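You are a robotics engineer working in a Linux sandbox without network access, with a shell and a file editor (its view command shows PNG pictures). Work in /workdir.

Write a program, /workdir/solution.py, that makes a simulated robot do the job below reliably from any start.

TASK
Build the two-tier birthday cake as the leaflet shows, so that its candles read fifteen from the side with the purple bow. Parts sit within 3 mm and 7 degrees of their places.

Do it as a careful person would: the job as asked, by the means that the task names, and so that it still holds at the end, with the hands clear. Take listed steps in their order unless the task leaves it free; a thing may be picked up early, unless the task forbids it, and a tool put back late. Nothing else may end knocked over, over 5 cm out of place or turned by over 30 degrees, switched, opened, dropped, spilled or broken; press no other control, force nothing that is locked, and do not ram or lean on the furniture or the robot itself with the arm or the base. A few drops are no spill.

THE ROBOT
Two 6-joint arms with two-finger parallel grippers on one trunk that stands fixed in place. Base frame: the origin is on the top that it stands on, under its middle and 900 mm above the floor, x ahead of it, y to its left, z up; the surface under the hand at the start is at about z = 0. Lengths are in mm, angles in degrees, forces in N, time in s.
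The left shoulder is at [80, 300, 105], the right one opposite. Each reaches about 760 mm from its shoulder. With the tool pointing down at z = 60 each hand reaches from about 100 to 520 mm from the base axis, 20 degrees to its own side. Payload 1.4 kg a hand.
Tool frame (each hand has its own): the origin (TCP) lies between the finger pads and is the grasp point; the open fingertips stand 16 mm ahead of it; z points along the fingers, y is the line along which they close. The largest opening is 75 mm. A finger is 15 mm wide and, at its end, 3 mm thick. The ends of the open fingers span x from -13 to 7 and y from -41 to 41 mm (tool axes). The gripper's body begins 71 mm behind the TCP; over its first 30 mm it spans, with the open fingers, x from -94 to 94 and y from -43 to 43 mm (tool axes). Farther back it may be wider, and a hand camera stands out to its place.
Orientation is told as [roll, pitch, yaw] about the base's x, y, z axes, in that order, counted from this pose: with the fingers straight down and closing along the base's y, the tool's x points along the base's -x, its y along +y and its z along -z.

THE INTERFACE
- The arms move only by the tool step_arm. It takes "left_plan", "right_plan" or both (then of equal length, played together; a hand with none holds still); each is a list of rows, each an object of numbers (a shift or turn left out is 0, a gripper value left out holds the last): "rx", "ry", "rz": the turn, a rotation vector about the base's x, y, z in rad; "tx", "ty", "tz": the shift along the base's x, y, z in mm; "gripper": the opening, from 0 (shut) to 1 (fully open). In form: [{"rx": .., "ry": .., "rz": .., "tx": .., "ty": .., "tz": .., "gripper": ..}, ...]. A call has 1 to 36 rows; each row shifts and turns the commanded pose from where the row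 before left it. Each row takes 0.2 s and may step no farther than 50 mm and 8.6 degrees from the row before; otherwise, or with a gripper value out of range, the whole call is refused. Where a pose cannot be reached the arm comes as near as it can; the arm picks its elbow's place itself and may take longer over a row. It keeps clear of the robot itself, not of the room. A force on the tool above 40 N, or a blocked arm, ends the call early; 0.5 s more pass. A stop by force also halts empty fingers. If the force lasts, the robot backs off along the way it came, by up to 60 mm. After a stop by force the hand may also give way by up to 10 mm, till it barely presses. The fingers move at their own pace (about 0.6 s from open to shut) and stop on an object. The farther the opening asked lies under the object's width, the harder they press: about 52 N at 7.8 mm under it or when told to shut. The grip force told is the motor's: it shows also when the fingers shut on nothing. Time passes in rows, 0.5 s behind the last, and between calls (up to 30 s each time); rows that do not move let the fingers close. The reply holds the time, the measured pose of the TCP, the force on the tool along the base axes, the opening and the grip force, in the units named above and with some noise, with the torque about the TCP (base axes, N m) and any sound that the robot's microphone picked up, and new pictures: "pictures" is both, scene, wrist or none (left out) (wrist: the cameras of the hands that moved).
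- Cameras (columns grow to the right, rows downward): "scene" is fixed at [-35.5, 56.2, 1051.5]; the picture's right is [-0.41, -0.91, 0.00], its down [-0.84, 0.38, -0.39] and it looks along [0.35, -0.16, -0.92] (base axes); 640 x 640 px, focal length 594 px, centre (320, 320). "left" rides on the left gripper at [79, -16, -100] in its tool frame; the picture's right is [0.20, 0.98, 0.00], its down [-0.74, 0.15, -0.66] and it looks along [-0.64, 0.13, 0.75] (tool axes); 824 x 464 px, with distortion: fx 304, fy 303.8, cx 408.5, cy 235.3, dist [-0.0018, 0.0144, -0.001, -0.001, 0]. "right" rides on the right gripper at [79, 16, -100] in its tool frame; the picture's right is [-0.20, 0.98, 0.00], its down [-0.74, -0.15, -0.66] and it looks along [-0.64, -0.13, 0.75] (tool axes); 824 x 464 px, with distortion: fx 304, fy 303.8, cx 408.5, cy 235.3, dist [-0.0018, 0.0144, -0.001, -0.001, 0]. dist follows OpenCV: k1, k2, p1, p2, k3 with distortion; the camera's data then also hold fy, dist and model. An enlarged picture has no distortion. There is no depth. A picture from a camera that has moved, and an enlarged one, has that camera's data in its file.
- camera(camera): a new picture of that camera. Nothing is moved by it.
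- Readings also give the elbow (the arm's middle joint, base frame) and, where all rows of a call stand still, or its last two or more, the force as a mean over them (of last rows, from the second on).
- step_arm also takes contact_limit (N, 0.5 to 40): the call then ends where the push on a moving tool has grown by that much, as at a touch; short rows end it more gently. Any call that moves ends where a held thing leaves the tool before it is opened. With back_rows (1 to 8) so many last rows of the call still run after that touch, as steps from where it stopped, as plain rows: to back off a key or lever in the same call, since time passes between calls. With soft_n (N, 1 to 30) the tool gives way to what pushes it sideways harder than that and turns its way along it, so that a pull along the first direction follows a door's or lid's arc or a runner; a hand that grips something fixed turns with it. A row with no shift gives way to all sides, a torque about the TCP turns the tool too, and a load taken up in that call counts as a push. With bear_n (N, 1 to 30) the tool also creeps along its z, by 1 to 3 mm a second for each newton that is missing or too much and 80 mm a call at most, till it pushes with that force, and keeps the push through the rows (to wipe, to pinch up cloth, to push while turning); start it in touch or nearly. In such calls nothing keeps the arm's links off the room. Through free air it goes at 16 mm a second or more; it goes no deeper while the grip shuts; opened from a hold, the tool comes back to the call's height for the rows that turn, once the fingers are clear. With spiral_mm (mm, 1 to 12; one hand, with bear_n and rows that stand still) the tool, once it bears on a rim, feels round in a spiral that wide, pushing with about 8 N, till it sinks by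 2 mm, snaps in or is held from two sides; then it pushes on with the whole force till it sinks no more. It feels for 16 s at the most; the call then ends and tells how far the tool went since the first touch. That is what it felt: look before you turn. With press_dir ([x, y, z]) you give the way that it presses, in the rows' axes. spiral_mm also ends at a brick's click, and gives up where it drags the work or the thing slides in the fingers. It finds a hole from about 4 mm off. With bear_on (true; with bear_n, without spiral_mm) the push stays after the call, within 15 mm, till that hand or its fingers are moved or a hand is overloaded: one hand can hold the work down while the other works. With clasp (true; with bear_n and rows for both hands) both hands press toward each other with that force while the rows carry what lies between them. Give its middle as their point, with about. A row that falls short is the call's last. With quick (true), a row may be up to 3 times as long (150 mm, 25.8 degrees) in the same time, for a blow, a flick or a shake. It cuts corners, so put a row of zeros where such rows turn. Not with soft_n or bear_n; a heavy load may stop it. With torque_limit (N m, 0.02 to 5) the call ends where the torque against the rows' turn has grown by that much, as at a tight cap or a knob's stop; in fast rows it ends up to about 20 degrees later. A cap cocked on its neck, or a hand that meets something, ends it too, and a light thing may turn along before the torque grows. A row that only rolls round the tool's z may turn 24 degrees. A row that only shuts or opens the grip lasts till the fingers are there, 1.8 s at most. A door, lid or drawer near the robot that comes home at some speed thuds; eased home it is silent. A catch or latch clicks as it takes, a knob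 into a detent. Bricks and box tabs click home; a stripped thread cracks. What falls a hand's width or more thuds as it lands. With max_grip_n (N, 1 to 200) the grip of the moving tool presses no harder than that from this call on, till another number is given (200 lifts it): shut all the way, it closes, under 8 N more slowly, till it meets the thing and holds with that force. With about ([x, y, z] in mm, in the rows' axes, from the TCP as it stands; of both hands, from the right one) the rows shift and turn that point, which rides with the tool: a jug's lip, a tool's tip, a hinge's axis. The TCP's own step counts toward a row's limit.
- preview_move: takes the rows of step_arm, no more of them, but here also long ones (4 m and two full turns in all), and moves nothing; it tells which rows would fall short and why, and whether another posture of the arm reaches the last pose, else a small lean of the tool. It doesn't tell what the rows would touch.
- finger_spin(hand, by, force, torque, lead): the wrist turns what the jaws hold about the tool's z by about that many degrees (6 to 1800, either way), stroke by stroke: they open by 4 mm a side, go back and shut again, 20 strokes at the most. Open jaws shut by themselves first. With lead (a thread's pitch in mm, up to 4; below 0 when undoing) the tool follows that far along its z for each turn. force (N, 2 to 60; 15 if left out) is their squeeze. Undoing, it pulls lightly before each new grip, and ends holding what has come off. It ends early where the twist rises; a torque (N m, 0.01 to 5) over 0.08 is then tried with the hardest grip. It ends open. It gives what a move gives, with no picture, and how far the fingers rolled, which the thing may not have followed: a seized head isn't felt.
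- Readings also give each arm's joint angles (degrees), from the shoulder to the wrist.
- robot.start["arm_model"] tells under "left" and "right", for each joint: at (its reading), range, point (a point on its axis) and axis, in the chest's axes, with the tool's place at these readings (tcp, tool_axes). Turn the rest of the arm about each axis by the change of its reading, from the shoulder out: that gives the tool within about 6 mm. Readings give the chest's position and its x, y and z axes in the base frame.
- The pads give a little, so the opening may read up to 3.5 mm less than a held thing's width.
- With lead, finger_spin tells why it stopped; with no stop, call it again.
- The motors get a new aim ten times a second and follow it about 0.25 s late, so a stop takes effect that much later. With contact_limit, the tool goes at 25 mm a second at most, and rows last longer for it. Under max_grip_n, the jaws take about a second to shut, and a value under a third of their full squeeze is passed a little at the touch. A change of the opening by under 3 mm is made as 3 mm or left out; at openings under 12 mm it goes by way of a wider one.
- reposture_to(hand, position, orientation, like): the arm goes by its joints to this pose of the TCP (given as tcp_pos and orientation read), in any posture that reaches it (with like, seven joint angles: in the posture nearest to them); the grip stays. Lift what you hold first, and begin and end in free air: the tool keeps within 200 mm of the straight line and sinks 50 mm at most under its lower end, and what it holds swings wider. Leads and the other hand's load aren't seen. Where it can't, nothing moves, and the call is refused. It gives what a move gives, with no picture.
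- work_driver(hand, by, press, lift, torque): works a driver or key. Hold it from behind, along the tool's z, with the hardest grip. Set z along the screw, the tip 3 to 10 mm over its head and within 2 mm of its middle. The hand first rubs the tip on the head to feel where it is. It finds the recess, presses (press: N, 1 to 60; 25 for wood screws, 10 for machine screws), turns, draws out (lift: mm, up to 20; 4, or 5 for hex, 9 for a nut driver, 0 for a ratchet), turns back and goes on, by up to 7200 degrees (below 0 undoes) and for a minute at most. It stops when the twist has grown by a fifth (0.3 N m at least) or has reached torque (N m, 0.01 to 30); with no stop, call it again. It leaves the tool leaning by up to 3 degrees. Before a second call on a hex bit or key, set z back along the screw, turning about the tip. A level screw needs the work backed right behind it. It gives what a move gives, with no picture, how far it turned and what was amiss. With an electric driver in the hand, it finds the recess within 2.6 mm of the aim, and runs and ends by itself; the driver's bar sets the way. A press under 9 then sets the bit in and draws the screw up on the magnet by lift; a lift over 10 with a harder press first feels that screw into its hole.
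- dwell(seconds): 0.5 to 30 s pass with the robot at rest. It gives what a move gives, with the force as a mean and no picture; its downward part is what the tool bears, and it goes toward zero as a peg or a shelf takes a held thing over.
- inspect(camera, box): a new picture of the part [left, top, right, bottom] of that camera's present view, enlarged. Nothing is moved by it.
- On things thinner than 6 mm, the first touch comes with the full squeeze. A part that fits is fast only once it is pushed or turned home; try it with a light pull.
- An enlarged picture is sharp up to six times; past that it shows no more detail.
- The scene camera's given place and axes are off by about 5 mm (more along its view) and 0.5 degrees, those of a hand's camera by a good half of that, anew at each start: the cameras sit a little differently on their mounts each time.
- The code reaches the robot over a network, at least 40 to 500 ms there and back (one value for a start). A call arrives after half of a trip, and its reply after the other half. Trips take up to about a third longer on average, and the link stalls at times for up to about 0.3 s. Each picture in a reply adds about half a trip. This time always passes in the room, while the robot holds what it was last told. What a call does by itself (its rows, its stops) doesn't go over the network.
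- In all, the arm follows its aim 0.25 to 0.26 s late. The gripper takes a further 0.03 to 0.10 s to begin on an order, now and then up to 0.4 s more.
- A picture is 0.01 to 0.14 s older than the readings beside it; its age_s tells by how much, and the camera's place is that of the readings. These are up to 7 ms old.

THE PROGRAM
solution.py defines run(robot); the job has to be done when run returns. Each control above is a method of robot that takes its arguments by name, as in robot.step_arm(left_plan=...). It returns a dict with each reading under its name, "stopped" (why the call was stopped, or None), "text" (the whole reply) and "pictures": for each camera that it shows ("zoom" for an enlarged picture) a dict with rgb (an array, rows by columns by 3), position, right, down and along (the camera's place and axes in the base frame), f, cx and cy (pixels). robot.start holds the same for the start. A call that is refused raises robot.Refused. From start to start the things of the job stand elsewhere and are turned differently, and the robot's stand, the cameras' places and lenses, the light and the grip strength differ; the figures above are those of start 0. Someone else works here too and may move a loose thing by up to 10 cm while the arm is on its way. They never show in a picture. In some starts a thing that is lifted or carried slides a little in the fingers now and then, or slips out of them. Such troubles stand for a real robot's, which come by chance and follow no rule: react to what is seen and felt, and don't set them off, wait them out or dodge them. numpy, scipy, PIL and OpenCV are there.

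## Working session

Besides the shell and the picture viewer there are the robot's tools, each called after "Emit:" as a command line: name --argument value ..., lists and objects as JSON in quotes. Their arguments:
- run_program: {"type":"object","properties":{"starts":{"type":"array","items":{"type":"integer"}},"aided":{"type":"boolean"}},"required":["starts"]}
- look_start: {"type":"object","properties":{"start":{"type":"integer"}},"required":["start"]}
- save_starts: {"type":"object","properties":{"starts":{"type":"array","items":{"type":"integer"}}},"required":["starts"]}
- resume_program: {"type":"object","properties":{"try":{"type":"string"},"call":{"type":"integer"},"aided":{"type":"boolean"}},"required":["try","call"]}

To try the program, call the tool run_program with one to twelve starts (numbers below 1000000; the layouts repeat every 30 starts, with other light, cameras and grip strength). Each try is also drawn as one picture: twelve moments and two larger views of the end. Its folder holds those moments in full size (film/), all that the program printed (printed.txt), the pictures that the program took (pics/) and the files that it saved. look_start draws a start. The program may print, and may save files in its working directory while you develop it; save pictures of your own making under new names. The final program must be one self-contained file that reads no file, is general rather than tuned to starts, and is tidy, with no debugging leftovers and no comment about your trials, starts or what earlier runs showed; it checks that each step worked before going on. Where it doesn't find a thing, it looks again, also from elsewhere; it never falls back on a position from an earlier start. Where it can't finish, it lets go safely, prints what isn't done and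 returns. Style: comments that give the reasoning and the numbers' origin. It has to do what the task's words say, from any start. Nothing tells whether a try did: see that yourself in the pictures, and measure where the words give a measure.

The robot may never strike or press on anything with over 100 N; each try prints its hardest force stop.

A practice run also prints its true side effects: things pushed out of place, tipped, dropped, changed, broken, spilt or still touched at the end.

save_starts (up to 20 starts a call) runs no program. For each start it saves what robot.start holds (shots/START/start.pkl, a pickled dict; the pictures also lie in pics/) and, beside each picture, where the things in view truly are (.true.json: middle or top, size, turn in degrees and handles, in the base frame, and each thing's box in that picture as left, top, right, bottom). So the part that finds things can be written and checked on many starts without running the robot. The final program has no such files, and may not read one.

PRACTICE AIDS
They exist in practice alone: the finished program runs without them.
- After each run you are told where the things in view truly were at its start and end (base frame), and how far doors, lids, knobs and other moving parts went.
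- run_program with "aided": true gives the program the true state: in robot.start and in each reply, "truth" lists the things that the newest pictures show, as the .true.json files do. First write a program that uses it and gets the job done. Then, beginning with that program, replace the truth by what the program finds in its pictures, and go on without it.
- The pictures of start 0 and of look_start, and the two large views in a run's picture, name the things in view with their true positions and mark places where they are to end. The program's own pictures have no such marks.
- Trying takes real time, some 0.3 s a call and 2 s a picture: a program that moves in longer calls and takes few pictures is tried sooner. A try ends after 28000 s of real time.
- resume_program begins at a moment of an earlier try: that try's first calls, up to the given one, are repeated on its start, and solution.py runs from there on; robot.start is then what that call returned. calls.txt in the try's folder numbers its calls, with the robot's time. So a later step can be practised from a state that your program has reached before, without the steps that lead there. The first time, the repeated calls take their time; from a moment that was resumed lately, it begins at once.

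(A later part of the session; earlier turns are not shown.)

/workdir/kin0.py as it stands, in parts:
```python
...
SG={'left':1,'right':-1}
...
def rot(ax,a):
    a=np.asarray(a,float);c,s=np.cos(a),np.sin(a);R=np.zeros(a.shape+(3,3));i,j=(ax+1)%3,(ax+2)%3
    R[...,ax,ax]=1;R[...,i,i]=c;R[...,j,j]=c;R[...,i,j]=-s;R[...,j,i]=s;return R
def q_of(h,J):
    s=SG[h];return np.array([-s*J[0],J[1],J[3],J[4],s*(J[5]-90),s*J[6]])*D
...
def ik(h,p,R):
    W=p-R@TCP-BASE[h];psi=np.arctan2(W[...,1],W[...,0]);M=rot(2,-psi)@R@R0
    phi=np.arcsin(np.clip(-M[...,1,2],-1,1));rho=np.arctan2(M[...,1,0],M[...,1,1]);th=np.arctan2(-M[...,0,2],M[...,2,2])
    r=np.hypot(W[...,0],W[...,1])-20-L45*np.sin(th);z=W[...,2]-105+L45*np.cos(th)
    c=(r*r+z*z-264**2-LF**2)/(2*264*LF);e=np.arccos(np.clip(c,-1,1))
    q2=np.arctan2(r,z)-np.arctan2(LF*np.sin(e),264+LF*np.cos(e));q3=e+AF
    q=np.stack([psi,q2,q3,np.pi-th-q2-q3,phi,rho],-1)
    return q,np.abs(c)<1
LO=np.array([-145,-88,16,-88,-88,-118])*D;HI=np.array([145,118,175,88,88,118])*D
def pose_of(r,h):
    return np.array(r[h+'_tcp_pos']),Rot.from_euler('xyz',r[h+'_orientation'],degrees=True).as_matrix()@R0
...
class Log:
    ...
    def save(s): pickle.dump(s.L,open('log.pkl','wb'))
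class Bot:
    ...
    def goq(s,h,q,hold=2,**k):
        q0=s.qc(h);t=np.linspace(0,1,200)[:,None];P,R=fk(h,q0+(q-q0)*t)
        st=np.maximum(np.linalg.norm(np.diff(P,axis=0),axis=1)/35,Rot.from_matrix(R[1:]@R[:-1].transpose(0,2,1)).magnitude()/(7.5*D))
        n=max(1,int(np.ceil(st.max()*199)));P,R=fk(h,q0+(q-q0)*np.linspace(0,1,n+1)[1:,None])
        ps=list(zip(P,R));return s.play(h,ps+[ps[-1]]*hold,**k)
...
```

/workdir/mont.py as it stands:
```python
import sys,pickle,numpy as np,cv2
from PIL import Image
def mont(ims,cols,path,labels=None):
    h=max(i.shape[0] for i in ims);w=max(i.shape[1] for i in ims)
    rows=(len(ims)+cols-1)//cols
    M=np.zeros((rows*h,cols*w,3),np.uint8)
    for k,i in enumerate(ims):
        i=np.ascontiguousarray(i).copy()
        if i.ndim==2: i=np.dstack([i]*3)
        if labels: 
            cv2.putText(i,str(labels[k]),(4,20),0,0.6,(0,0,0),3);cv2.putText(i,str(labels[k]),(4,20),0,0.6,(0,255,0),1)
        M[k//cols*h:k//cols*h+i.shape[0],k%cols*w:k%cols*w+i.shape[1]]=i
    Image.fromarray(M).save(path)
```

```bash
cd /workdir; ls runs; cat runs/*start14/printed.txt | tail -60 | cut -c1-250; ls -la --time-style=full-iso runs/*/log.pkl runs/*/solution.py
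```

```text
003_start14
004_start14
004_start21
004_start22
right_elbow: [176.0, -319.0, 350.0]
right hand out of reach, approached as far as the arm can: row 2 (row 2: joint 4 at its end (1 is at the shoulder); short by 10.0 mm and 0.0 degrees)
left joints allow a turn about the tool's z of: [120.0, -120.0]
right joints allow a turn about the tool's z of: [130.0, -110.0]
chest position: [0.3, -0.0, 105.0]
chest axes: [[1.0, 0.0, 0.0001], [0.0, 1.0, 0.0], [-0.0001, 0.0, 1.0]]
head pan, tilt: [-10.0, 55.6]
[{'name': 'large pink cake', 'centre': [300.0, -61.0, 40.0], 'size': [240.0, 240.0, 80.0], 'yaw': -93.0, 'tilt': 0, 'foot_top_z': [0.0, 80.0]}, {'name': 'white cake pillar', 'centre': [291.0, 124.0, 57.0], 'size': [24.0, 24.0, 94.0], 'yaw': 169.0, 't
{'position': array([-87.6, -12.8, 631. ]), 'right': array([-0.1738, -0.9848,  0.    ]), 'down': array([-0.8122,  0.1433, -0.5655]), 'along': array([ 0.5569, -0.0983, -0.8247]), 'f': 1671.2, 'cx': -320.0, 'cy': 320.0, 'age_s': 0.024, 'rgb': (640, 640,
5.33 times; it has an f, cx and cy of its own
{'position': array([291.5, 298.1, 252.9]), 'right': array([-0.2085,  0.978 , -0.0069]), 'down': array([0.7487, 0.1641, 0.6423]), 'along': array([ 0.6293,  0.1286, -0.7665]), 'f': 699.1, 'cx': 431.2, 'cy': 310.7, 'age_s': 0.026, 'rgb': (460, 824, 3)}
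{'position': array([291.5, 298.1, 252.9]), 'right': array([-0.2085,  0.978 , -0.007 ]), 'down': array([0.7487, 0.1641, 0.6423]), 'along': array([ 0.6293,  0.1286, -0.7665]), 'f': 627.6, 'cx': 428.4, 'cy': 302.4, 'age_s': 0.039, 'rgb': (460, 824, 3)}
dict_keys(['stopped', 'text', '2.06 times; it has an f, cx and cy of its own', 'truth', 'pictures'])
{'stopped': None, 'text': 'left hand would fall short: row 1 (row 1: joint 4 at its end (1 is at the shoulder); short by 391.0 mm and 28.0 degrees; no clear posture reaches the last pose from here)', 'left hand would fall short': 'row 1 (row 1: joint
left 176
left [-32.8  -6.1  92.1  81.  -19.6  32.3] [ 0.4 -0.7 -0.3 -1.   0.9 -0.6] [ 0.1 -0.2 -0.2] [1.2, -0.2, 1.0]
left [-49.5  -1.8  83.9  76.8   5.1  17. ] [ 0.7 -0.8  0.8  1.3 -0.8  0.4] [-0.1 -0.2 -0.3] [-0.6, 3.0, -2.9]
left [-61.3   9.1  75.8  79.5  20.5  22. ] [ 0.5 -0.8  1.3 -0.7 -1.1 -0.8] [ 0.5 -0.1 -0.1] [-1.6, 3.7, -3.0]
left [-51.    1.9  93.7  40.4 -16.   42.3] [-0.4  0.9 -0.7  1.3  0.6 -0.6] [ 0.4 -0.  -0.4] [0.9, -4.2, 3.4]
left [-39.9 -17.7 109.3  45.3 -23.9  45.2] [-0.4  0.3 -1.1 -0.2  0.7 -0.7] [-0.  -0.4 -0.4] [1.0, -1.8, 2.5]
left [-30.8 -18.  109.9  31.7 -41.7  64.1] [ 0.3  0.8 -1.4  2.   0.1 -1. ] [ 0.1 -0.3 -0. ] [3.1, -1.3, 2.4]
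left [-40.9 -28.5 120.7  31.8 -14.7  81.7] [ 0.5  0.7 -0.9  0.6 -0.8 -0.9] [0.4 0.1 0.1] [2.9, -1.0, 2.8]
left [-40.3 -15.4 115.4  54.8 -26.  102.7] [-0.1 -0.8  1.  -0.2  0.7 -0.9] [ 0.4 -0.   0. ] [-2.9, 1.4, -3.1]
left [-34.8 -17.2 107.2  57.7 -23.4  99.7] [-0.   0.2  1.5 -0.9 -1.   0.4] [ 0.1 -0.1 -0.3] [-0.5, -1.6, -2.7]
left [-44.8 -14.4  96.7  72.  -12.5  99.7] [ 0.7 -0.8  1.6 -1.1 -0.8 -0.5] [ 0.4 -0.1  0.1] [-1.5, 3.5, -3.2]
left [-41.8 -22.5 110.7  73.8 -24.1 105.8] [-0.2  0.7 -0.9 -0.7  0.7 -0.6] [-0.1  0.2 -0.4] [1.0, -1.7, 1.3]
left [-37.8   3.   81.3  76.7 -19.   80.5] [-0.9 -0.7  1.1 -1.  -0.4  1.1] [ 0.  -0.1 -0.4] [-3.7, 0.5, -3.4]
left [-28.8   7.2  73.3  74.4 -33.7  57.1] [-0.2 -0.9  0.8  1.2  0.8  0.4] [-0.3 -0.3 -0.1] [-2.9, 0.4, -2.4]
left [-29.9  22.   76.1  67.4 -42.9  44.2] [ 0.1 -0.6 -1.1  1.2  1.1  0.7] [ 0.3  0.1 -0.4] [-1.1, 1.3, -0.7]
left [-35.3  26.4  70.8  60.  -45.4  38.3] [ 0.2 -0.9  0.4  1.3  1.   0.7] [ 0.2 -0.2 -0.3] [-3.0, 2.4, -1.1]
left [-32.4  -6.7  90.4  58.7 -46.9  32.2] [-0.3  0.8 -0.5  0.1  0.4  0.7] [ 0.1 -0.2  0.1] [2.4, -2.2, 1.5]
left [-42.1  23.5  67.6  68.5 -31.    3.1] [ 0.4 -0.5  0.9 -0.9 -0.9  0.6] [ 0.3 -0.3  0. ] [-3.2, 2.9, -3.3]
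left [-33.4  12.2  77.   75.6 -45.5 -16.8] [-0.2  1.1 -1.  -0.7  1.   0.8] [-0.2 -0.7  0.1] [3.5, -2.2, 2.0]
left [-45.2  27.8  59.6  69.  -14.1 -47.5] [ 0.5 -1.   1.   1.1 -0.6  0.8] [-0.  -0.5  0.5] [-3.8, 4.4, -4.4]
left [-39.6  15.   74.1  72.4 -31.1 -62.9] [-0.   0.4 -0.4 -0.8  0.6  0.5] [ 0.   0.1 -0.3] [3.8, -3.2, 1.8]
left [-40.1  12.4  82.3  51.6 -13.6 -59.9] [ 0.3  1.2 -0.8  1.1 -0.6 -0.6] [-0.4 -0.3 -0.5] [4.5, -3.2, 2.6]
left [-53.2   0.2  91.6  54.   -6.9 -62.7] [ 0.4  1.  -1.3 -0.5 -0.8  0.6] [-0.2 -0.2 -0.5] [2.2, -1.8, 2.5]
right 170
right [ 20.9 -14.3  93.3  78.7  19.1   5.8] [-0.5  0.7 -0.5 -1.1 -0.8 -0.7] [-0.1  0.2 -0.2] [3.1, -0.2, 1.5]
right [20.7 -1.3 86.2 80.3 31.3 10.5] [-0.1 -0.7  1.1 -1.  -1.1 -0.6] [-0.2  0.5 -0.4] [-3.0, -0.1, -3.7]
right [ 19.5 -12.5 101.3  78.7  52.2  32.9] [ 0.4  0.6 -0.9  0.7 -1.3 -1.3] [-0.1  0.4 -0.6] [2.3, 0.9, 2.3]
right [ 33.1 -29.4 111.2  68.5  38.3  31.1] [-0.4  0.6 -1.1  1.3  0.6  0.6] [ 0.4  0.4 -0.3] [1.8, -0.6, 1.6]
right [22.7 -6.  95.1 78.8 29.6 39.8] [ 0.2 -1.1  1.8 -0.9  0.7 -0.8] [-0.1  0.3 -0.1] [-3.0, 0.3, -3.6]
right [ 41.3 -28.9 109.9  64.3   7.1  55.4] [-0.2  0.4 -0.8  1.1  0.4 -1.1] [ 0.1  0.5 -0.2] [1.3, -0.6, 2.6]
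right [ 41.6 -38.1 113.3  71.3   2.8  62.5] [-0.6 -0.1 -0.9 -0.7  0.8 -0.7] [ 0.   0.4 -0.2] [2.0, -0.5, 1.9]
right [ 40.3 -27.7 110.7  69.1   7.6  71.4] [ 0.9 -0.4  0.6  1.1 -0.7 -1.5] [ 0.1  0.2 -0.5] [-2.0, 0.5, -3.5]
right [ 49.9 -30.   97.8  80.7  -3.4  81.4] [ 0.2 -0.1  1.5 -1.1  0.3 -1.5] [-0.1  0.1 -0.4] [1.2, -1.4, -3.1]
right [ 62.1  -8.4  77.8  81.7 -24.6  67.2] [-0.5  0.1  0.2 -0.7  1.1  0.6] [ 0.   0.3 -0.6] [0.5, -2.4, -4.3]
right [ 51.6  14.8  69.   78.5 -10.4  80.5] [ 0.3 -0.6  1.1  0.7 -0.6 -0.8] [-0.4  0.4 -0.6] [-2.0, -2.1, -2.8]
right [ 24.8 -13.5  83.5  74.   14.2  82.1] [ 0.4  0.6 -1.   1.1 -0.7 -0.8] [0.1 0.5 0.1] [0.6, 0.4, 3.3]
right [ 17.3 -25.  104.1  66.1  23.6  98.2] [ 0.6  0.4 -0.3  0.3 -0.9 -1.4] [ 0.   0.5 -0.8] [1.9, 2.0, 3.0]
right [ 23.9 -37.1  99.9  76.2  14.3 102. ] [-1.  -0.2  0.9 -0.7  1.1 -0.2] [ 0.4  0.1 -0.1] [0.4, -1.1, -2.5]
right [ 19.  -26.4 116.3  55.4  31.4 106.2] [ 0.5 -0.5 -0.4  0.8 -1.  -1.1] [ 0.2 -0.   0.2] [-1.0, 1.7, 1.9]
right [ 22.  -27.7 118.7  53.1  33.1 107. ] [ 0.2  0.4 -0.5  0.5 -1.2 -1.3] [-0.2  0.1 -0.7] [2.7, -0.5, 3.3]
right [ 29.8 -44.8 126.1  45.9  16.5  87.2] [-0.6  0.1 -0.6  1.   0.9  0.7] [ 0.   0.2 -0.7] [1.7, -1.6, 2.6]
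right [ 58.2 -16.5 103.5  58.3 -12.6  99.9] [-0.4 -0.9  2.1 -1.7  0.9 -0.7] [ 0.1 -0.1  0. ] [-0.4, -2.7, -3.7]
right [ 44.5   3.6  89.7  69.9   8.9 111.9] [ 0.5 -1.1  1.7 -1.2 -0.5 -0.8] [ 0.1 -0.4 -0.7] [-3.2, -2.3, -3.5]
right [ 50.1 -21.2 101.2  71.5 -12.4  51.4] [-0.5  0.1 -0.1 -1.3  0.8  0.9] [0.2 0.2 0. ] [1.9, 0.7, 1.8]
right [ 53.4 -35.  108.8  69.1 -10.5  49.4] [-0.1 -0.2 -0.1  0.9  0.2  0.3] [ 0.   0.3 -0.2] [1.7, 0.4, 3.4]
right [ 50.2   3.4  85.8  74.9 -19.9  30.3] [ 0.1 -1.2  2.2 -1.4  0.8  0.9] [0.1 0.3 0.1] [-1.1, -2.6, -3.5]
-rw-r--r-- 1 agent agent     1018 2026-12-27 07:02:05.777294292 +0000 runs/003_start14/solution.py
-rw-r--r-- 1 agent agent 54271120 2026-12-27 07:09:20.464102673 +0000 runs/004_start14/log.pkl
-rw-r--r-- 1 agent agent     1546 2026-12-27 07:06:36.711341986 +0000 runs/004_start14/solution.py
-rw-r--r-- 1 agent agent 54269828 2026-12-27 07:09:24.224102504 +0000 runs/004_start21/log.pkl
-rw-r--r-- 1 agent agent     1546 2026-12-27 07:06:38.300305915 +0000 runs/004_start21/solution.py
-rw-r--r-- 1 agent agent 54270783 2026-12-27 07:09:20.172102686 +0000 runs/004_start22/log.pkl
-rw-r--r-- 1 agent agent     1546 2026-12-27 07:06:36.115167979 +0000 runs/004_start22/solution.py
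```

```bash
cd /workdir; python3 -c "
from mont import *
L=pickle.load(open('runs/004_start14/log.pkl','rb'))
P=[(i,c,p) for i,(n,k,r) in enumerate(L) for c,p in r['pictures'].items() if i>0]
P=P[1::5][:8]
mont([p['rgb'] for i,c,p in P],2,'tmp/a.png',[f'{i}{c}' for i,c,p in P])
print(L[5][2]['text'])
"
```

```text
time: 12.1
left_tcp_pos: [252.7, 38.2, 207.4]
left_orientation: [12.3, -21.8, -39.2]
left_force: [-1.6, 3.7, -3.0]
left_mean force: [-1.48, 3.05, -3.46]
left_torque: [-0.05, 0.03, -0.07]
left_gripper_width: 75.0
left_finger_force: 0.1
left_joint angles: [60.8, 8.3, 0.0, 77.1, 78.8, 109.4, 21.2]
left_elbow: [88.0, 249.1, 366.0]
right_tcp_pos: [345.5, -297.4, 308.3]
right_orientation: [0.7, -39.3, -0.4]
right_force: [0.9, -0.4, 0.9]
right_mean force: [0.17, -0.12, 1.43]
right_torque: [0.06, 0.08, -0.01]
right_gripper_width: 75.0
right_finger_force: 0.1
right_joint angles: [0.4, -10.8, 0.0, 75.9, 75.7, 89.8, 0.6]
right_elbow: [30.1, -300.0, 364.0]
left joints allow a turn about the tool's z of: [150.0, -100.0]
chest position: [0.3, -0.0, 105.0]
chest axes: [[1.0, 0.0, 0.0], [0.0, 1.0, 0.0], [0.0, 0.0, 1.0]]
head pan, tilt: [-10.0, 55.6]
```

View /workdir/tmp/a.png

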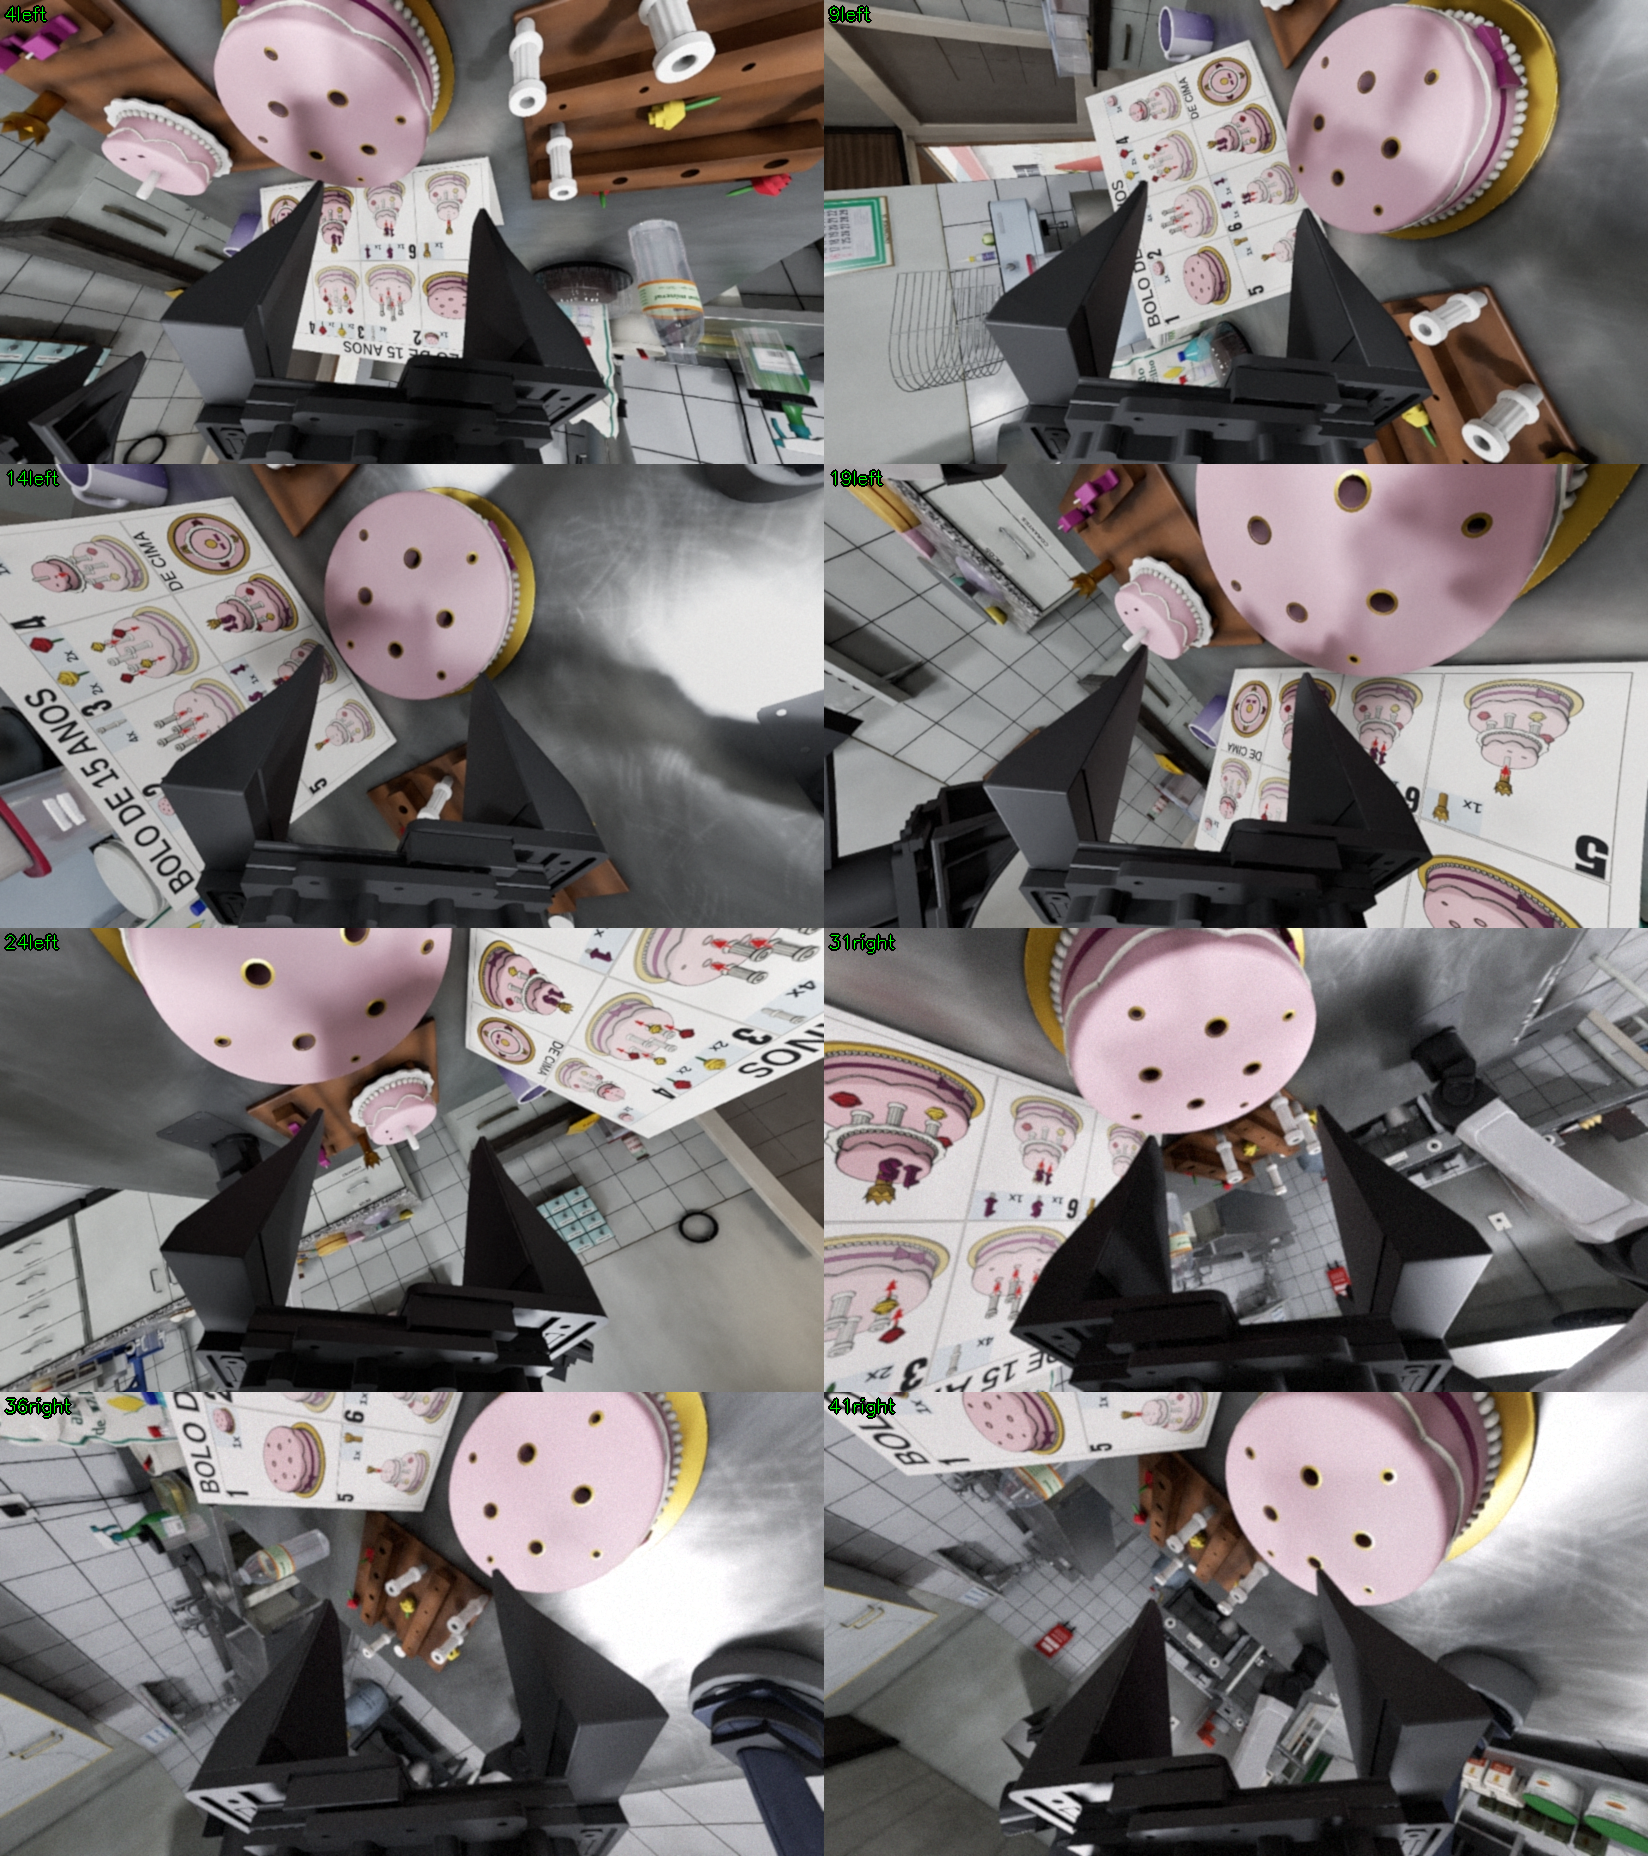

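```bash
cd /workdir; cat > cal0.py <<'E'
from kin0 import *
from mont import *
import itertools
from scipy.optimize import least_squares
def camK(p): return np.array([[p['f'],0,p['cx']],[0,p.get('fy',p['f']),p['cy']],[0,0,1.]])
def norm(p,uv): return cv2.undistortPoints(np.asarray(uv,float).reshape(-1,1,2)+.5,camK(p),np.asarray(p.get('dist',np.zeros(5)),float)).reshape(-1,2)
def holes(p):
    im=cv2.GaussianBlur(p['rgb'],(0,0),.7).astype(np.float32);R,G,B=im[...,0],im[...,1],im[...,2]
    pink=(R>G*1.07)&(B>G*1.0)&(R>90)&(G>.6*R)
    n,lab,st,_=cv2.connectedComponentsWithStats(pink.astype(np.uint8),connectivity=4)
    k=1+np.argmax(st[1:,4]);m=(lab==k).astype(np.uint8)
    cs,hi=cv2.findContours(m,cv2.RETR_CCOMP,cv2.CHAIN_APPROX_NONE);out=[]
    for c,h in zip(cs,hi[0]):
        if h[3]>=0 and len(c)>14:
            e=cv2.fitEllipse(c);a=cv2.contourArea(c)
            if abs(a/(np.pi*e[1][0]*e[1][1]/4)-1)<.08 and e[1][0]/e[1][1]>.3:
                out.append((*e[0],max(e[1])))
    return np.array(out).reshape(-1,3)
def model(a=33,b=80): return np.array([[a,a,0],[-a,a,0],[-a,-a,0],[a,-a,0],[b,0,0],[0,b,0],[-b,0,0],[0,-b,0.]])
def camof(p): return np.array(p['position']),Rot.from_matrix(np.array([p['right'],p['down'],p['along']]).T).as_matrix()
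def proj(c,R,X): v=(X-c)@R;return v[...,:2]/v[...,2:]
def obs(run):
    L=pickle.load(open(run+'/log.pkl','rb'));t=[t for t in L[0][2]['truth'] if t['name']=='large pink cake'][0]
    C=np.array(t['centre'])+[0,0,40];Rc=rot(2,t['yaw']*D);X=model()@Rc.T+C;O=[];prev={}
    for n,k,r in L[1:]:
        for h,p in r['pictures'].items():
            H=holes(p)
            if len(H)<5: continue
            u=norm(p,H[:,:2]);c,R=camof(p);best=None
            ray=lambda u:np.c_[u,np.ones(len(u))]/np.linalg.norm(np.c_[u,np.ones(len(u))],axis=1)[:,None]
            U=ray(u);V=ray(proj(c,R,X))
            for i in range(len(U)):
                for j in range(8):
                    if np.linalg.norm(U[i]-V[j])>.17: continue
                    W=Rot.from_rotvec(np.cross(V[j],U[i])).apply(V);d=np.linalg.norm(U[:,None]-W[None],axis=2)
                    s=np.minimum(d.min(0),.04).sum()
                    if best is None or s<best[0]: best=(s,d)
            if best is None: continue
            d=best[1];J=[j for j in range(8) if d[:,j].min()<.04];I=[d[:,j].argmin() for j in J]
            if len(J)>=5: O.append(dict(h=h,q=ik(h,*pose_of(r,h))[0],qj=q_of(h,r[h+'_joint angles']),u=u[I],J=J,c=c,R=R,size=H[I,2],force=r[h+'_force']))
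    return O,C,t['yaw']*D
if __name__=='__main__':
  for s in (14,21,22):
    O,C,yaw=obs(f'runs/004_start{s}');pickle.dump((O,C,yaw),open(f'tmp/obs{s}.pkl','wb'))
    def res(x):
        X=model(x[0],80)@rot(2,yaw).T+C
        return np.concatenate([(proj(o['c']+x[1+6*i:4+6*i],Rot.from_rotvec(x[4+6*i:7+6*i]).as_matrix()@o['R'],X[o['J']])-o['u']).ravel()*304 for i,o in enumerate(O)])
    f=least_squares(res,np.r_[33,np.zeros(6*len(O))],loss='soft_l1',f_scale=.5,x_scale='jac');print(s,len(O),f.x[0],np.median(abs(f.fun)))
    if s==14:
      for i,o in enumerate(O): print(o['h'],len(o['J']),np.round(o['q']/D),np.round(f.x[1+6*i:4+6*i],1),np.round(f.x[4+6*i:7+6*i]/D,1))
E
python3 cal0.py
```

```text
14 43 32.447289829640496 0.11075065234606374
left 5 [-32.  -7.  92.  80. -19.  32.] [-21.8   2.3   7.5] [-3.3 -3.7  0. ]
left 6 [-49.  -3.  85.  78.   4.  17.] [-21.7  -0.4   5.7] [-4.  -2.3 -0.2]
left 8 [-61.   8.  77.  79.  19.  21.] [-25.   -5.8   5.5] [-3.8 -1.4 -0.2]
left 5 [-51.   3.  93.  42. -15.  42.] [-25.3  -1.5   7.9] [-2.9 -3.  -0.6]
left 7 [-40. -17. 108.  45. -23.  45.] [-26.3   3.1   9.4] [-3.2 -3.6 -0.6]
left 8 [-31. -17. 108.  34. -42.  63.] [-29.2   7.1   8.5] [-2.5 -4.4 -0.5]
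left 8 [-40. -28. 120.  32. -16.  81.] [-30.5   2.1  16.2] [-2.9 -3.5 -0.5]
left 5 [-40. -16. 116.  55. -25. 102.] [-24.5  -1.2  25.1] [-3.4 -3.  -0.6]
left 6 [-35. -17. 109.  57. -24. 100.] [-27.8   0.3  22.5] [-3.2 -3.7 -0.6]
left 8 [-44. -15.  98.  71. -13.  99.] [-25.6  -3.2  22.9] [-3.8 -2.9 -0.3]
left 7 [-42. -22. 110.  73. -23. 105.] [-26.3  -3.7  26.4] [-3.8 -3.2 -0.4]
left 8 [-39.   2.  82.  76. -19.  82.] [-23.3  -2.3  20. ] [-3.6 -2.9 -0.4]
left 8 [-29.   6.  74.  75. -33.  58.] [-26.1   4.9  11.8] [-2.9 -4.2 -0.3]
left 7 [-30.  21.  75.  69. -42.  45.] [-21.6   7.4   7.4] [-3.  -4.2  0.2]
left 6 [-35.  26.  71.  61. -44.  39.] [-20.5   7.    5.9] [-2.9 -3.8  0.2]
left 7 [-33.  -6.  90.  59. -46.  33.] [-22.9   7.3   4.2] [-3.1 -4.1 -0.3]
left 6 [-42.  23.  68.  68. -32.   4.] [-14.4   4.1   1.3] [-3.5 -3.3  0.1]
left 7 [-34.  13.  76.  75. -45. -16.] [-12.4   5.   -0.3] [-3.1 -4.1 -0.2]
left 5 [-40.  15.  74.  72. -31. -62.] [-4.8  0.4  7.2] [-3.1 -3.8 -0.2]
left 5 [-40.  14.  82.  53. -14. -61.] [-7.6  3.9 10.7] [-2.8 -3.7 -0.3]
left 6 [-53.   1.  90.  54.  -8. -62.] [-9.8  0.1 12. ] [-3.5 -2.7 -0.2]
right 7 [ 20. -14.  93.  78.  18.   5.] [-3.9 -2.5  2.8] [ 0.5 -1.6 -0.4]
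right 7 [21. -2. 87. 79. 30. 10.] [-3.3 -2.5  2.2] [ 0.2 -1.4 -0.2]
right 8 [ 20. -12. 101.  79.  51.  31.] [-2.9 -3.5  1.9] [-0.1 -1.6  0.3]
right 8 [ 33. -29. 110.  70.  39.  32.] [-4.4 -2.3  3.5] [ 0.3 -1.7 -0.2]
right 8 [23. -7. 97. 78. 30. 39.] [-3.3 -1.8  3.2] [ 0.  -1.8 -0. ]
right 7 [ 41. -28. 109.  65.   8.  54.] [-7.3 -1.7  5.4] [ 1.1 -1.8 -0.8]
right 7 [ 41. -38. 112.  71.   4.  62.] [-6.  -3.2  4.7] [ 1.7 -1.6 -0.6]
right 8 [ 41. -28. 111.  70.   7.  70.] [-5.5 -1.5  6.4] [ 1.  -2.1 -0.4]
right 8 [ 50. -30.  99.  80.  -3.  80.] [-8.4 -1.2 10.6] [ 1.2 -1.7 -0.7]
right 8 [ 62.  -8.  78.  81. -24.  68.] [-12.3   3.2   9.6] [ 1.1 -1.8 -0.5]
right 8 [ 52.  14.  70.  79. -11.  80.] [-8.4  3.8  8. ] [ 1.  -2.  -0.4]
right 7 [ 25. -13.  82.  75.  13.  81.] [-7.4 -1.4 13. ] [ 0.  -2.3 -0.6]
right 7 [ 18. -25. 104.  66.  23.  97.] [-8.3 -4.5 13.7] [-0.2 -2.5 -0.8]
right 8 [ 23. -37. 101.  75.  15. 102.] [-9.7 -5.7 14. ] [ 0.6 -2.4 -1. ]
right 7 [ 19. -27. 116.  56.  30. 105.] [-6.4 -4.1 12.7] [-0.  -2.5 -0.8]
right 8 [ 22. -27. 118.  54.  32. 106.] [-5.3 -4.9 12. ] [ 0.  -2.3 -1.1]
right 8 [ 29. -45. 126.  47.  17.  88.] [-8.  -4.8 10.8] [ 0.8 -2.  -0.8]
right 7 [ 58. -17. 106.  57. -12.  99.] [-7.9  3.4 11.6] [ 0.8 -1.3 -0.7]
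right 6 [ 45.   3.  91.  69.   8. 111.] [-4.2  5.  10.6] [ 0.2 -2.  -0.3]
right 7 [ 50. -21. 101.  70. -12.  52.] [-7.8  0.2  6.4] [ 1.3 -1.7 -0.5]
right 7 [ 53. -35. 109.  70. -10.  50.] [-8.2 -2.2  4.8] [ 1.7 -1.6 -0.6]
right 7 [ 50.   2.  88.  73. -19.  31.] [-7.3  2.8  4. ] [ 1.2 -1.5  0. ]
21 37 32.460003964297634 0.10593798371060847
22 12 32.44622210065547 0.1492040476326424
```

```bash
cd /workdir; cat > cal1.py <<'E'
from cal0 import *
import sys
def grav(q):
    # rough gravity torques (N m) about joints 2..5
    th=np.pi-q[...,1]-q[...,2]-q[...,3];a=q[...,1]+q[...,2]
    R=rot(1,-th)@rot(0,q[...,4])@rot(2,q[...,5])@R0
    e=264*np.sin(q[...,1]);f=245*np.sin(a)-60*np.cos(a);w=74*np.sin(th);g=R@np.array([5,0,60.])
    mg,mw,mf,mu=.9,.45,1.0,1.3
    t4=mg*(w+g[...,0])+mw*w*.8
    t3=t4+(mg+mw)*f+mf*f*.55
    t2=t3+(mg+mw+mf)*e+mu*e*.5
    ax=rot(1,-th)@np.array([1.,0,0]);t5=mg*np.einsum('...i,...i',np.cross(g,[0,0,-1.]),ax)
    return np.stack([0*t2,t2,t3,t4,t5,0*t2],-1)*9.81e-3
def fit(s,use,verbose=True):
    O,C,yaw=pickle.load(open(f'tmp/obs{s}.pkl','rb'))
    for h in SG:
        pq=None
        for o in O:
            if o['h']==h:
                o['dir']=np.zeros(6) if pq is None else np.clip((o['q']-pq)/(2*D),-1,1);pq=o['q']
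    def res(x):
        X=model(x[0],x[1])@rot(2,yaw+x[4]*D).T+C+[x[2],x[3],0];out=[]
        for k,h in enumerate(SG):
            y=x[5+30*k:35+30*k];oo=[o for o in O if o['h']==h]
            if not oo: continue
            q=np.array([o['q'] for o in oo]);g=grav(q)
            qq=q+D*(y[:6]+y[12:18]*g+y[18:24]*np.tanh(g/.05)+y[24:30]*np.array([o['dir'] for o in oo]))
            p,R=fk(h,qq);c=p+R@(CAMP[h]+y[6:9]);Rc=R@CAMR[h]@Rot.from_rotvec(y[9:12]*D).as_matrix()
            for i,o in enumerate(oo): out.append((proj(c[i],Rc[i],X[o['J']])-o['u']).ravel()*304)
        pr=np.r_[[3]*6,[3]*3,[.5]*3,[1 if 'g' in use else 1e-4]*6,[1 if 'b' in use else 1e-4]*6,[1 if 'd' in use else 1e-4]*6]
        return np.concatenate(out+[.3*x[5:]/np.r_[pr,pr],.3*x[2:5]/.3])
    f=least_squares(res,np.r_[32.5,80,np.zeros(63)],loss='soft_l1',f_scale=.5,x_scale='jac');x=f.x
    print(s,use,'med',np.median(abs(f.fun[:-63])).round(3),'p90',np.percentile(abs(f.fun[:-63]),90).round(2),x[:5].round(2))
    if verbose:
        for k,h in enumerate(SG):
            y=x[5+30*k:35+30*k].round(2);print('  ',h,'off',y[:6],'cam',y[6:12],'g',y[13:17],'b',y[19:23],'d',y[24:30])
np.set_printoptions(linewidth=220,suppress=True)
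if __name__=='__main__':
  for s in (14,21):
    for u in ('','g','gb','gbd'): fit(s,u)
E
python3 cal1.py
```

```text
14  med 0.566 p90 1.48 [32.18 79.24 14.1  -6.93 -1.5 ]
   left off [-0.45  0.57 -0.87 -4.18 -1.49 -1.04] cam [ 4.77  2.14 -7.6   0.27 -0.01 -0.17] g [ 0.  0.  0. -0.] b [ 0. -0. -0. -0.] d [-0.  0. -0. -0.  0.  0.]
   right off [-1.2  -0.25  0.31 -2.23 -0.51 -0.52] cam [ 0.58 -0.39 -5.16  0.35 -0.09 -0.02] g [ 0.  0. -0.  0.] b [ 0.  0. -0.  0.] d [-0.  0.  0. -0. -0. -0.]
14 g med 0.524 p90 1.35 [32.03 78.87 13.05 -7.7  -1.68]
   left off [-0.65  0.07 -0.47 -4.49 -1.45 -0.98] cam [ 3.5   1.72 -6.75  0.35  0.1  -0.04] g [ 0.08 -0.05  0.36 -0.22] b [ 0. -0. -0.  0.] d [-0.  0. -0. -0.  0.  0.]
   right off [-1.25 -0.86 -0.83 -1.77 -0.5  -0.59] cam [-0.51 -0.87 -2.16  0.51 -0.03  0.06] g [0.06 0.2  0.13 1.31] b [ 0. -0. -0.  0.] d [-0. -0.  0. -0. -0. -0.]
14 gb med 0.47 p90 1.26 [32.05 78.95 12.77 -8.39 -1.75]
   left off [-0.72  0.12 -0.55 -4.11 -1.46 -0.97] cam [ 3.48  1.73 -6.63  0.37  0.1  -0.04] g [ 0.08 -0.04  0.37 -0.29] b [ 0.01 -0.06 -0.36  0.02] d [-0.  0. -0. -0.  0.  0.]
   right off [-1.27 -1.32 -0.49 -1.63 -0.57 -0.63] cam [-0.33 -0.93 -2.34  0.46 -0.03  0.07] g [0.07 0.17 0.22 0.54] b [ 0.24 -0.05 -0.19  0.16] d [-0. -0.  0. -0.  0. -0.]
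14 gbd med 0.308 p90 0.85 [32.01 78.89 13.15 -5.44 -1.44]
   left off [-0.47 -0.55 -2.22 -3.58 -1.56 -0.94] cam [ 4.65  0.56 -4.24  0.09  0.21  0.13] g [0.09 0.37 0.01 1.9 ] b [-0.06 -0.23 -0.33 -0.03] d [-0.15 -0.01 -0.03 -0.04 -0.   -0.15]
   right off [-1.05 -0.92 -0.68 -1.8  -0.43 -0.58] cam [ 0.19 -1.   -1.24  0.38  0.03  0.13] g [0.08 0.15 0.31 0.63] b [ 0.24 -0.08 -0.19  0.14] d [-0.17 -0.03 -0.02 -0.04 -0.06 -0.06]
21  med 0.663 p90 1.77 [32.11 79.17 -1.15  6.18  0.94]
   left off [ 0.32  0.39  0.29  0.76  1.66 -1.21] cam [ 4.19 -0.2  -2.61 -0.35  0.06  0.07] g [ 0. -0.  0.  0.] b [ 0.  0.  0. -0.] d [-0.  0.  0. -0.  0.  0.]
   right off [ 0.45 -0.35  0.91 -0.72  0.08 -5.34] cam [ 0.43 -2.71 -4.25 -0.04  0.07  0.44] g [ 0. -0. -0.  0.] b [-0.  0. -0.  0.] d [-0.  0.  0. -0. -0. -0.]
21 g med 0.616 p90 1.6 [32.   78.88 -4.96  6.2   0.74]
   left off [-0.01 -1.32  1.46  0.35  1.47 -1.02] cam [ 2.56 -0.4  -0.74 -0.1   0.15  0.18] g [ 0.13 -0.05  0.44  1.08] b [-0.  0.  0. -0.] d [-0. -0.  0. -0.  0.  0.]
   right off [ 0.64 -2.95 -0.15 -0.54  0.29 -5.82] cam [-2.71 -2.38  3.8   0.62  0.02  0.33] g [0.24 0.24 1.25 3.65] b [-0. -0. -0.  0.] d [-0.  0.  0. -0.  0. -0.]
21 gb med 0.539 p90 1.63 [31.92 78.75 -4.98  5.37  0.62]
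   left off [-0.13 -0.92  0.96  0.33  1.52 -1.02] cam [ 2.3  -0.46 -0.54 -0.05  0.15  0.19] g [ 0.12 -0.02  0.47  1.81] b [-0.1   0.11  0.05 -0.18] d [-0. -0.  0. -0.  0.  0.]
   right off [ 0.5  -3.16 -0.27 -0.44  0.37 -5.83] cam [-3.37 -2.23  4.61  0.65 -0.05  0.23] g [0.28 0.29 1.34 3.05] b [-0.1  -0.03 -0.04  0.15] d [-0.  0.  0. -0.  0. -0.]
21 gbd med 0.277 p90 0.78 [31.88 78.62 -2.56  4.84  0.78]
   left off [ 0.1  -0.75  0.69  0.23  1.42 -1.04] cam [ 1.8  -0.91  0.52 -0.05  0.22  0.3 ] g [0.11 0.01 0.48 0.74] b [-0.08  0.08  0.02  0.06] d [-0.19 -0.05 -0.02 -0.02 -0.1  -0.02]
   right off [ 0.3  -2.35  1.44 -1.02  0.29 -5.47] cam [-2.98 -2.35 -0.12  0.58  0.01  0.3 ] g [0.18 0.01 0.79 1.82] b [-0.02  0.15 -0.11  0.05] d [-0.21  0.02  0.02 -0.03 -0.11 -0.03]
```

```bash
cd /workdir; cat > solution.py <<'E'
import sys; sys.path.insert(0,'/workdir')
from kin0 import *
def run(robot):
    robot=Log(robot);b=Bot(robot);sc=robot.start['pictures']['scene']
    c=sc['position'];Rc=np.array([sc['right'],sc['down'],sc['along']]).T
    def zoom(X,size):
        v=(np.array(X)-c)@Rc;u=v[:2]/v[2]*sc['f']+320;h=max(size/v[2]*sc['f']/2,54)
        u=np.clip(u,h,640-h)
        r=robot.inspect(camera='scene',box=[int(u[0]-h),int(u[1]-h),int(u[0]+h),int(u[1]+h)])
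    for h in ('left','right'):
        b.goq(h,np.array([0,-10,75,75,0,0])*D)
    side='left' if c[1]>0 else 'right'
    for h in ('left','right'):
        b.goq(h,np.array([-SG[h]*20,-40,80,60,0,0])*D)
    robot.camera(camera='scene')
    for t in robot.start['truth']:
        if np.linalg.norm(t['centre']-c)<1000 and 'leaflet' not in t['name'] and 'cap' not in t['name']: zoom(t['centre'],max(t['size'])*1.25)
    h=side;b.goq(h,np.array([0,-10,75,75,0,0])*D)
    P=np.array([400,SG[h]*420,300.]);v=P-c;v/=np.linalg.norm(v)
    z=np.cross(v,[0,0,1.]);z/=np.linalg.norm(z);z*=np.sign(z[0])
    up=np.cross(z,v);up*=np.sign(up[2]);x=-up
    for roll,g in ((0,1),(90,1),(90,0),(-90,.4)):
        R=np.array([x,np.cross(z,x),z]).T@rot(2,roll*D);q,ok=ik(h,P+z*120+R[:,0]*44,R)
        if not(ok and (q>LO).all() and (q<HI).all()): print('no',np.round(q/D));continue
        b.goq(h,q,g=g,hold=5);zoom(P+z*30,330)
        if g==1: zoom(P+z*100+R[:,0]*20,130)
    robot.camera(camera='scene')
    robot.save()
E
```

```text
(no output)
```

Emit:
run_program --starts '[15,3]' --aided true

```text
start 15: the program ran to its end; ended at 34 s after 23 calls; force stops 0; side effects: none; picture: runs/005_start15/film.png
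truly, at the start (base frame, mm): large pink cake middle [273.0, -147.0, 40.0], turned 175.0 degrees; white cake pillar middle [440.0, 277.0, 57.0], turned -9.0 degrees; white cake pillar middle [443.0, 193.0, 57.0], turned -110.0 degrees; white cake pillar middle [398.0, 200.0, 57.0], turned -25.0 degrees; white cake pillar middle [284.0, 82.0, 57.0], turned 12.0 degrees; red rose pick middle [597.0, 180.0, 11.0], turned 57.0 degrees; yellow rose pick middle [276.0, 164.0, 17.0], turned -120.0 degrees; small pink cake middle [330.0, -415.0, 73.0], turned -91.0 degrees; purple one candle middle [186.0, -348.0, 44.0], turned -91.0 degrees; purple five candle middle [185.0, -423.0, 44.0], turned -91.0 degrees; gold crown topper middle [273.0, -551.0, 45.0], turned 150.0 degrees; water bottle cap middle [382.0, 312.0, 7.0], turned -90.0 degrees; leaflet middle [548.0, -220.0, 133.0], turned -90.0 degrees; dark trimmings board middle [418.0, 155.0, 22.0], turned -90.0 degrees; dark tier board middle [285.0, -434.0, 15.0], turned -91.0 degrees; water bottle middle [678.0, 204.0, 106.0], turned -98.0 degrees
truly, at the end (base frame, mm): large pink cake middle [273.0, -147.0, 40.0], turned 175.0 degrees; white cake pillar middle [440.0, 277.0, 57.0], turned -9.0 degrees; white cake pillar middle [443.0, 193.0, 57.0], turned -110.0 degrees; white cake pillar middle [398.0, 200.0, 57.0], turned -25.0 degrees; white cake pillar middle [284.0, 82.0, 57.0], turned 12.0 degrees; red rose pick middle [597.0, 180.0, 11.0], turned 57.0 degrees; yellow rose pick middle [276.0, 164.0, 17.0], turned -120.0 degrees; small pink cake middle [330.0, -415.0, 73.0], turned -91.0 degrees; purple one candle middle [186.0, -348.0, 44.0], turned -91.0 degrees; purple five candle middle [185.0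, -423.0, 44.0], turned -91.0 degrees; gold crown topper middle [273.0, -551.0, 45.0], turned 150.0 degrees; purple mug middle [620.0, -544.0, 46.0], turned 1.0 degrees; dark tier board middle [285.0, -434.0, 15.0], turned -91.0 degrees; leaflet middle [548.0, -220.0, 133.0], turned -90.0 degrees; zested lime middle [730.0, -360.0, 27.0], turned -159.0 degrees; small black dish middle [755.0, -375.0, 15.0], turned -90.0 degrees

start 3: the program ran to its end; ended at 31 s after 25 calls; force stops 0; side effects: none; picture: runs/005_start3/film.png
truly, at the start (base frame, mm): large pink cake middle [203.0, -19.0, 40.0], turned 0.0 degrees; white cake pillar middle [510.0, 334.0, 57.0], turned -137.0 degrees; white cake pillar middle [521.0, 230.0, 57.0], turned 122.0 degrees; white cake pillar middle [319.0, 224.0, 57.0], turned -110.0 degrees; red rose pick middle [175.0, 356.0, 11.0], turned -67.0 degrees; red rose pick middle [427.0, 241.0, 32.0], turned 178.0 degrees; yellow rose pick middle [558.0, 143.0, 17.0], turned -28.0 degrees; yellow rose pick middle [406.0, 334.0, 21.0], turned 126.0 degrees; small pink cake middle [333.0, -321.0, 73.0], turned -89.0 degrees; purple one candle middle [186.0, -259.0, 44.0], turned -89.0 degrees; purple five candle middle [188.0, -334.0, 44.0], turned -89.0 degrees; dark trimmings board middle [418.0, 255.0, 22.0], turned -90.0 degrees; water bottle cap middle [382.0, 412.0, 7.0], turned -90.0 degrees; dark tier board middle [288.0, -342.0, 15.0], turned -89.0 degrees; leaflet middle [554.0, -113.0, 133.0], turned -91.0 degrees; water bottle middle [678.0, 304.0, 106.0], turned -98.0 degrees
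truly, at the end (base frame, mm): large pink cake middle [203.0, -19.0, 40.0], turned 0.0 degrees; white cake pillar middle [510.0, 334.0, 57.0], turned -137.0 degrees; white cake pillar middle [521.0, 230.0, 57.0], turned 122.0 degrees; white cake pillar middle [319.0, 224.0, 57.0], turned -110.0 degrees; red rose pick middle [175.0, 356.0, 11.0], turned -67.0 degrees; red rose pick middle [427.0, 241.0, 32.0], turned 178.0 degrees; yellow rose pick middle [558.0, 143.0, 17.0], turned -28.0 degrees; yellow rose pick middle [406.0, 334.0, 21.0], turned 126.0 degrees; small pink cake middle [333.0, -321.0, 73.0], turned -89.0 degrees; purple one candle middle [186.0, -259.0, 44.0], turned -89.0 degrees; purple five candle middle [188.0, -334.0, 44.0], turned -89.0 degrees; water bottle cap middle [382.0, 412.0, 7.0], turned -90.0 degrees; water bottle middle [678.0, 304.0, 106.0], turned -98.0 degrees; dark trimmings board middle [418.0, 255.0, 22.0], turned -90.0 degrees
```

```bash
cd /workdir; python3 -c "
from mont import *
for s in (15,3):
    L=pickle.load(open(f'runs/005_start{s}/log.pkl','rb'))
    P=[(i,c,p) for i,(n,k,r) in enumerate(L) for c,p in r['pictures'].items() if i>0]
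    mont([cv2.resize(p['rgb'],(400,400),interpolation=cv2.INTER_AREA) for i,c,p in P],5,f'tmp/a{s}.png',[f'{i}{c}' for i,c,p in P])
"
```

```text
(no output)
```

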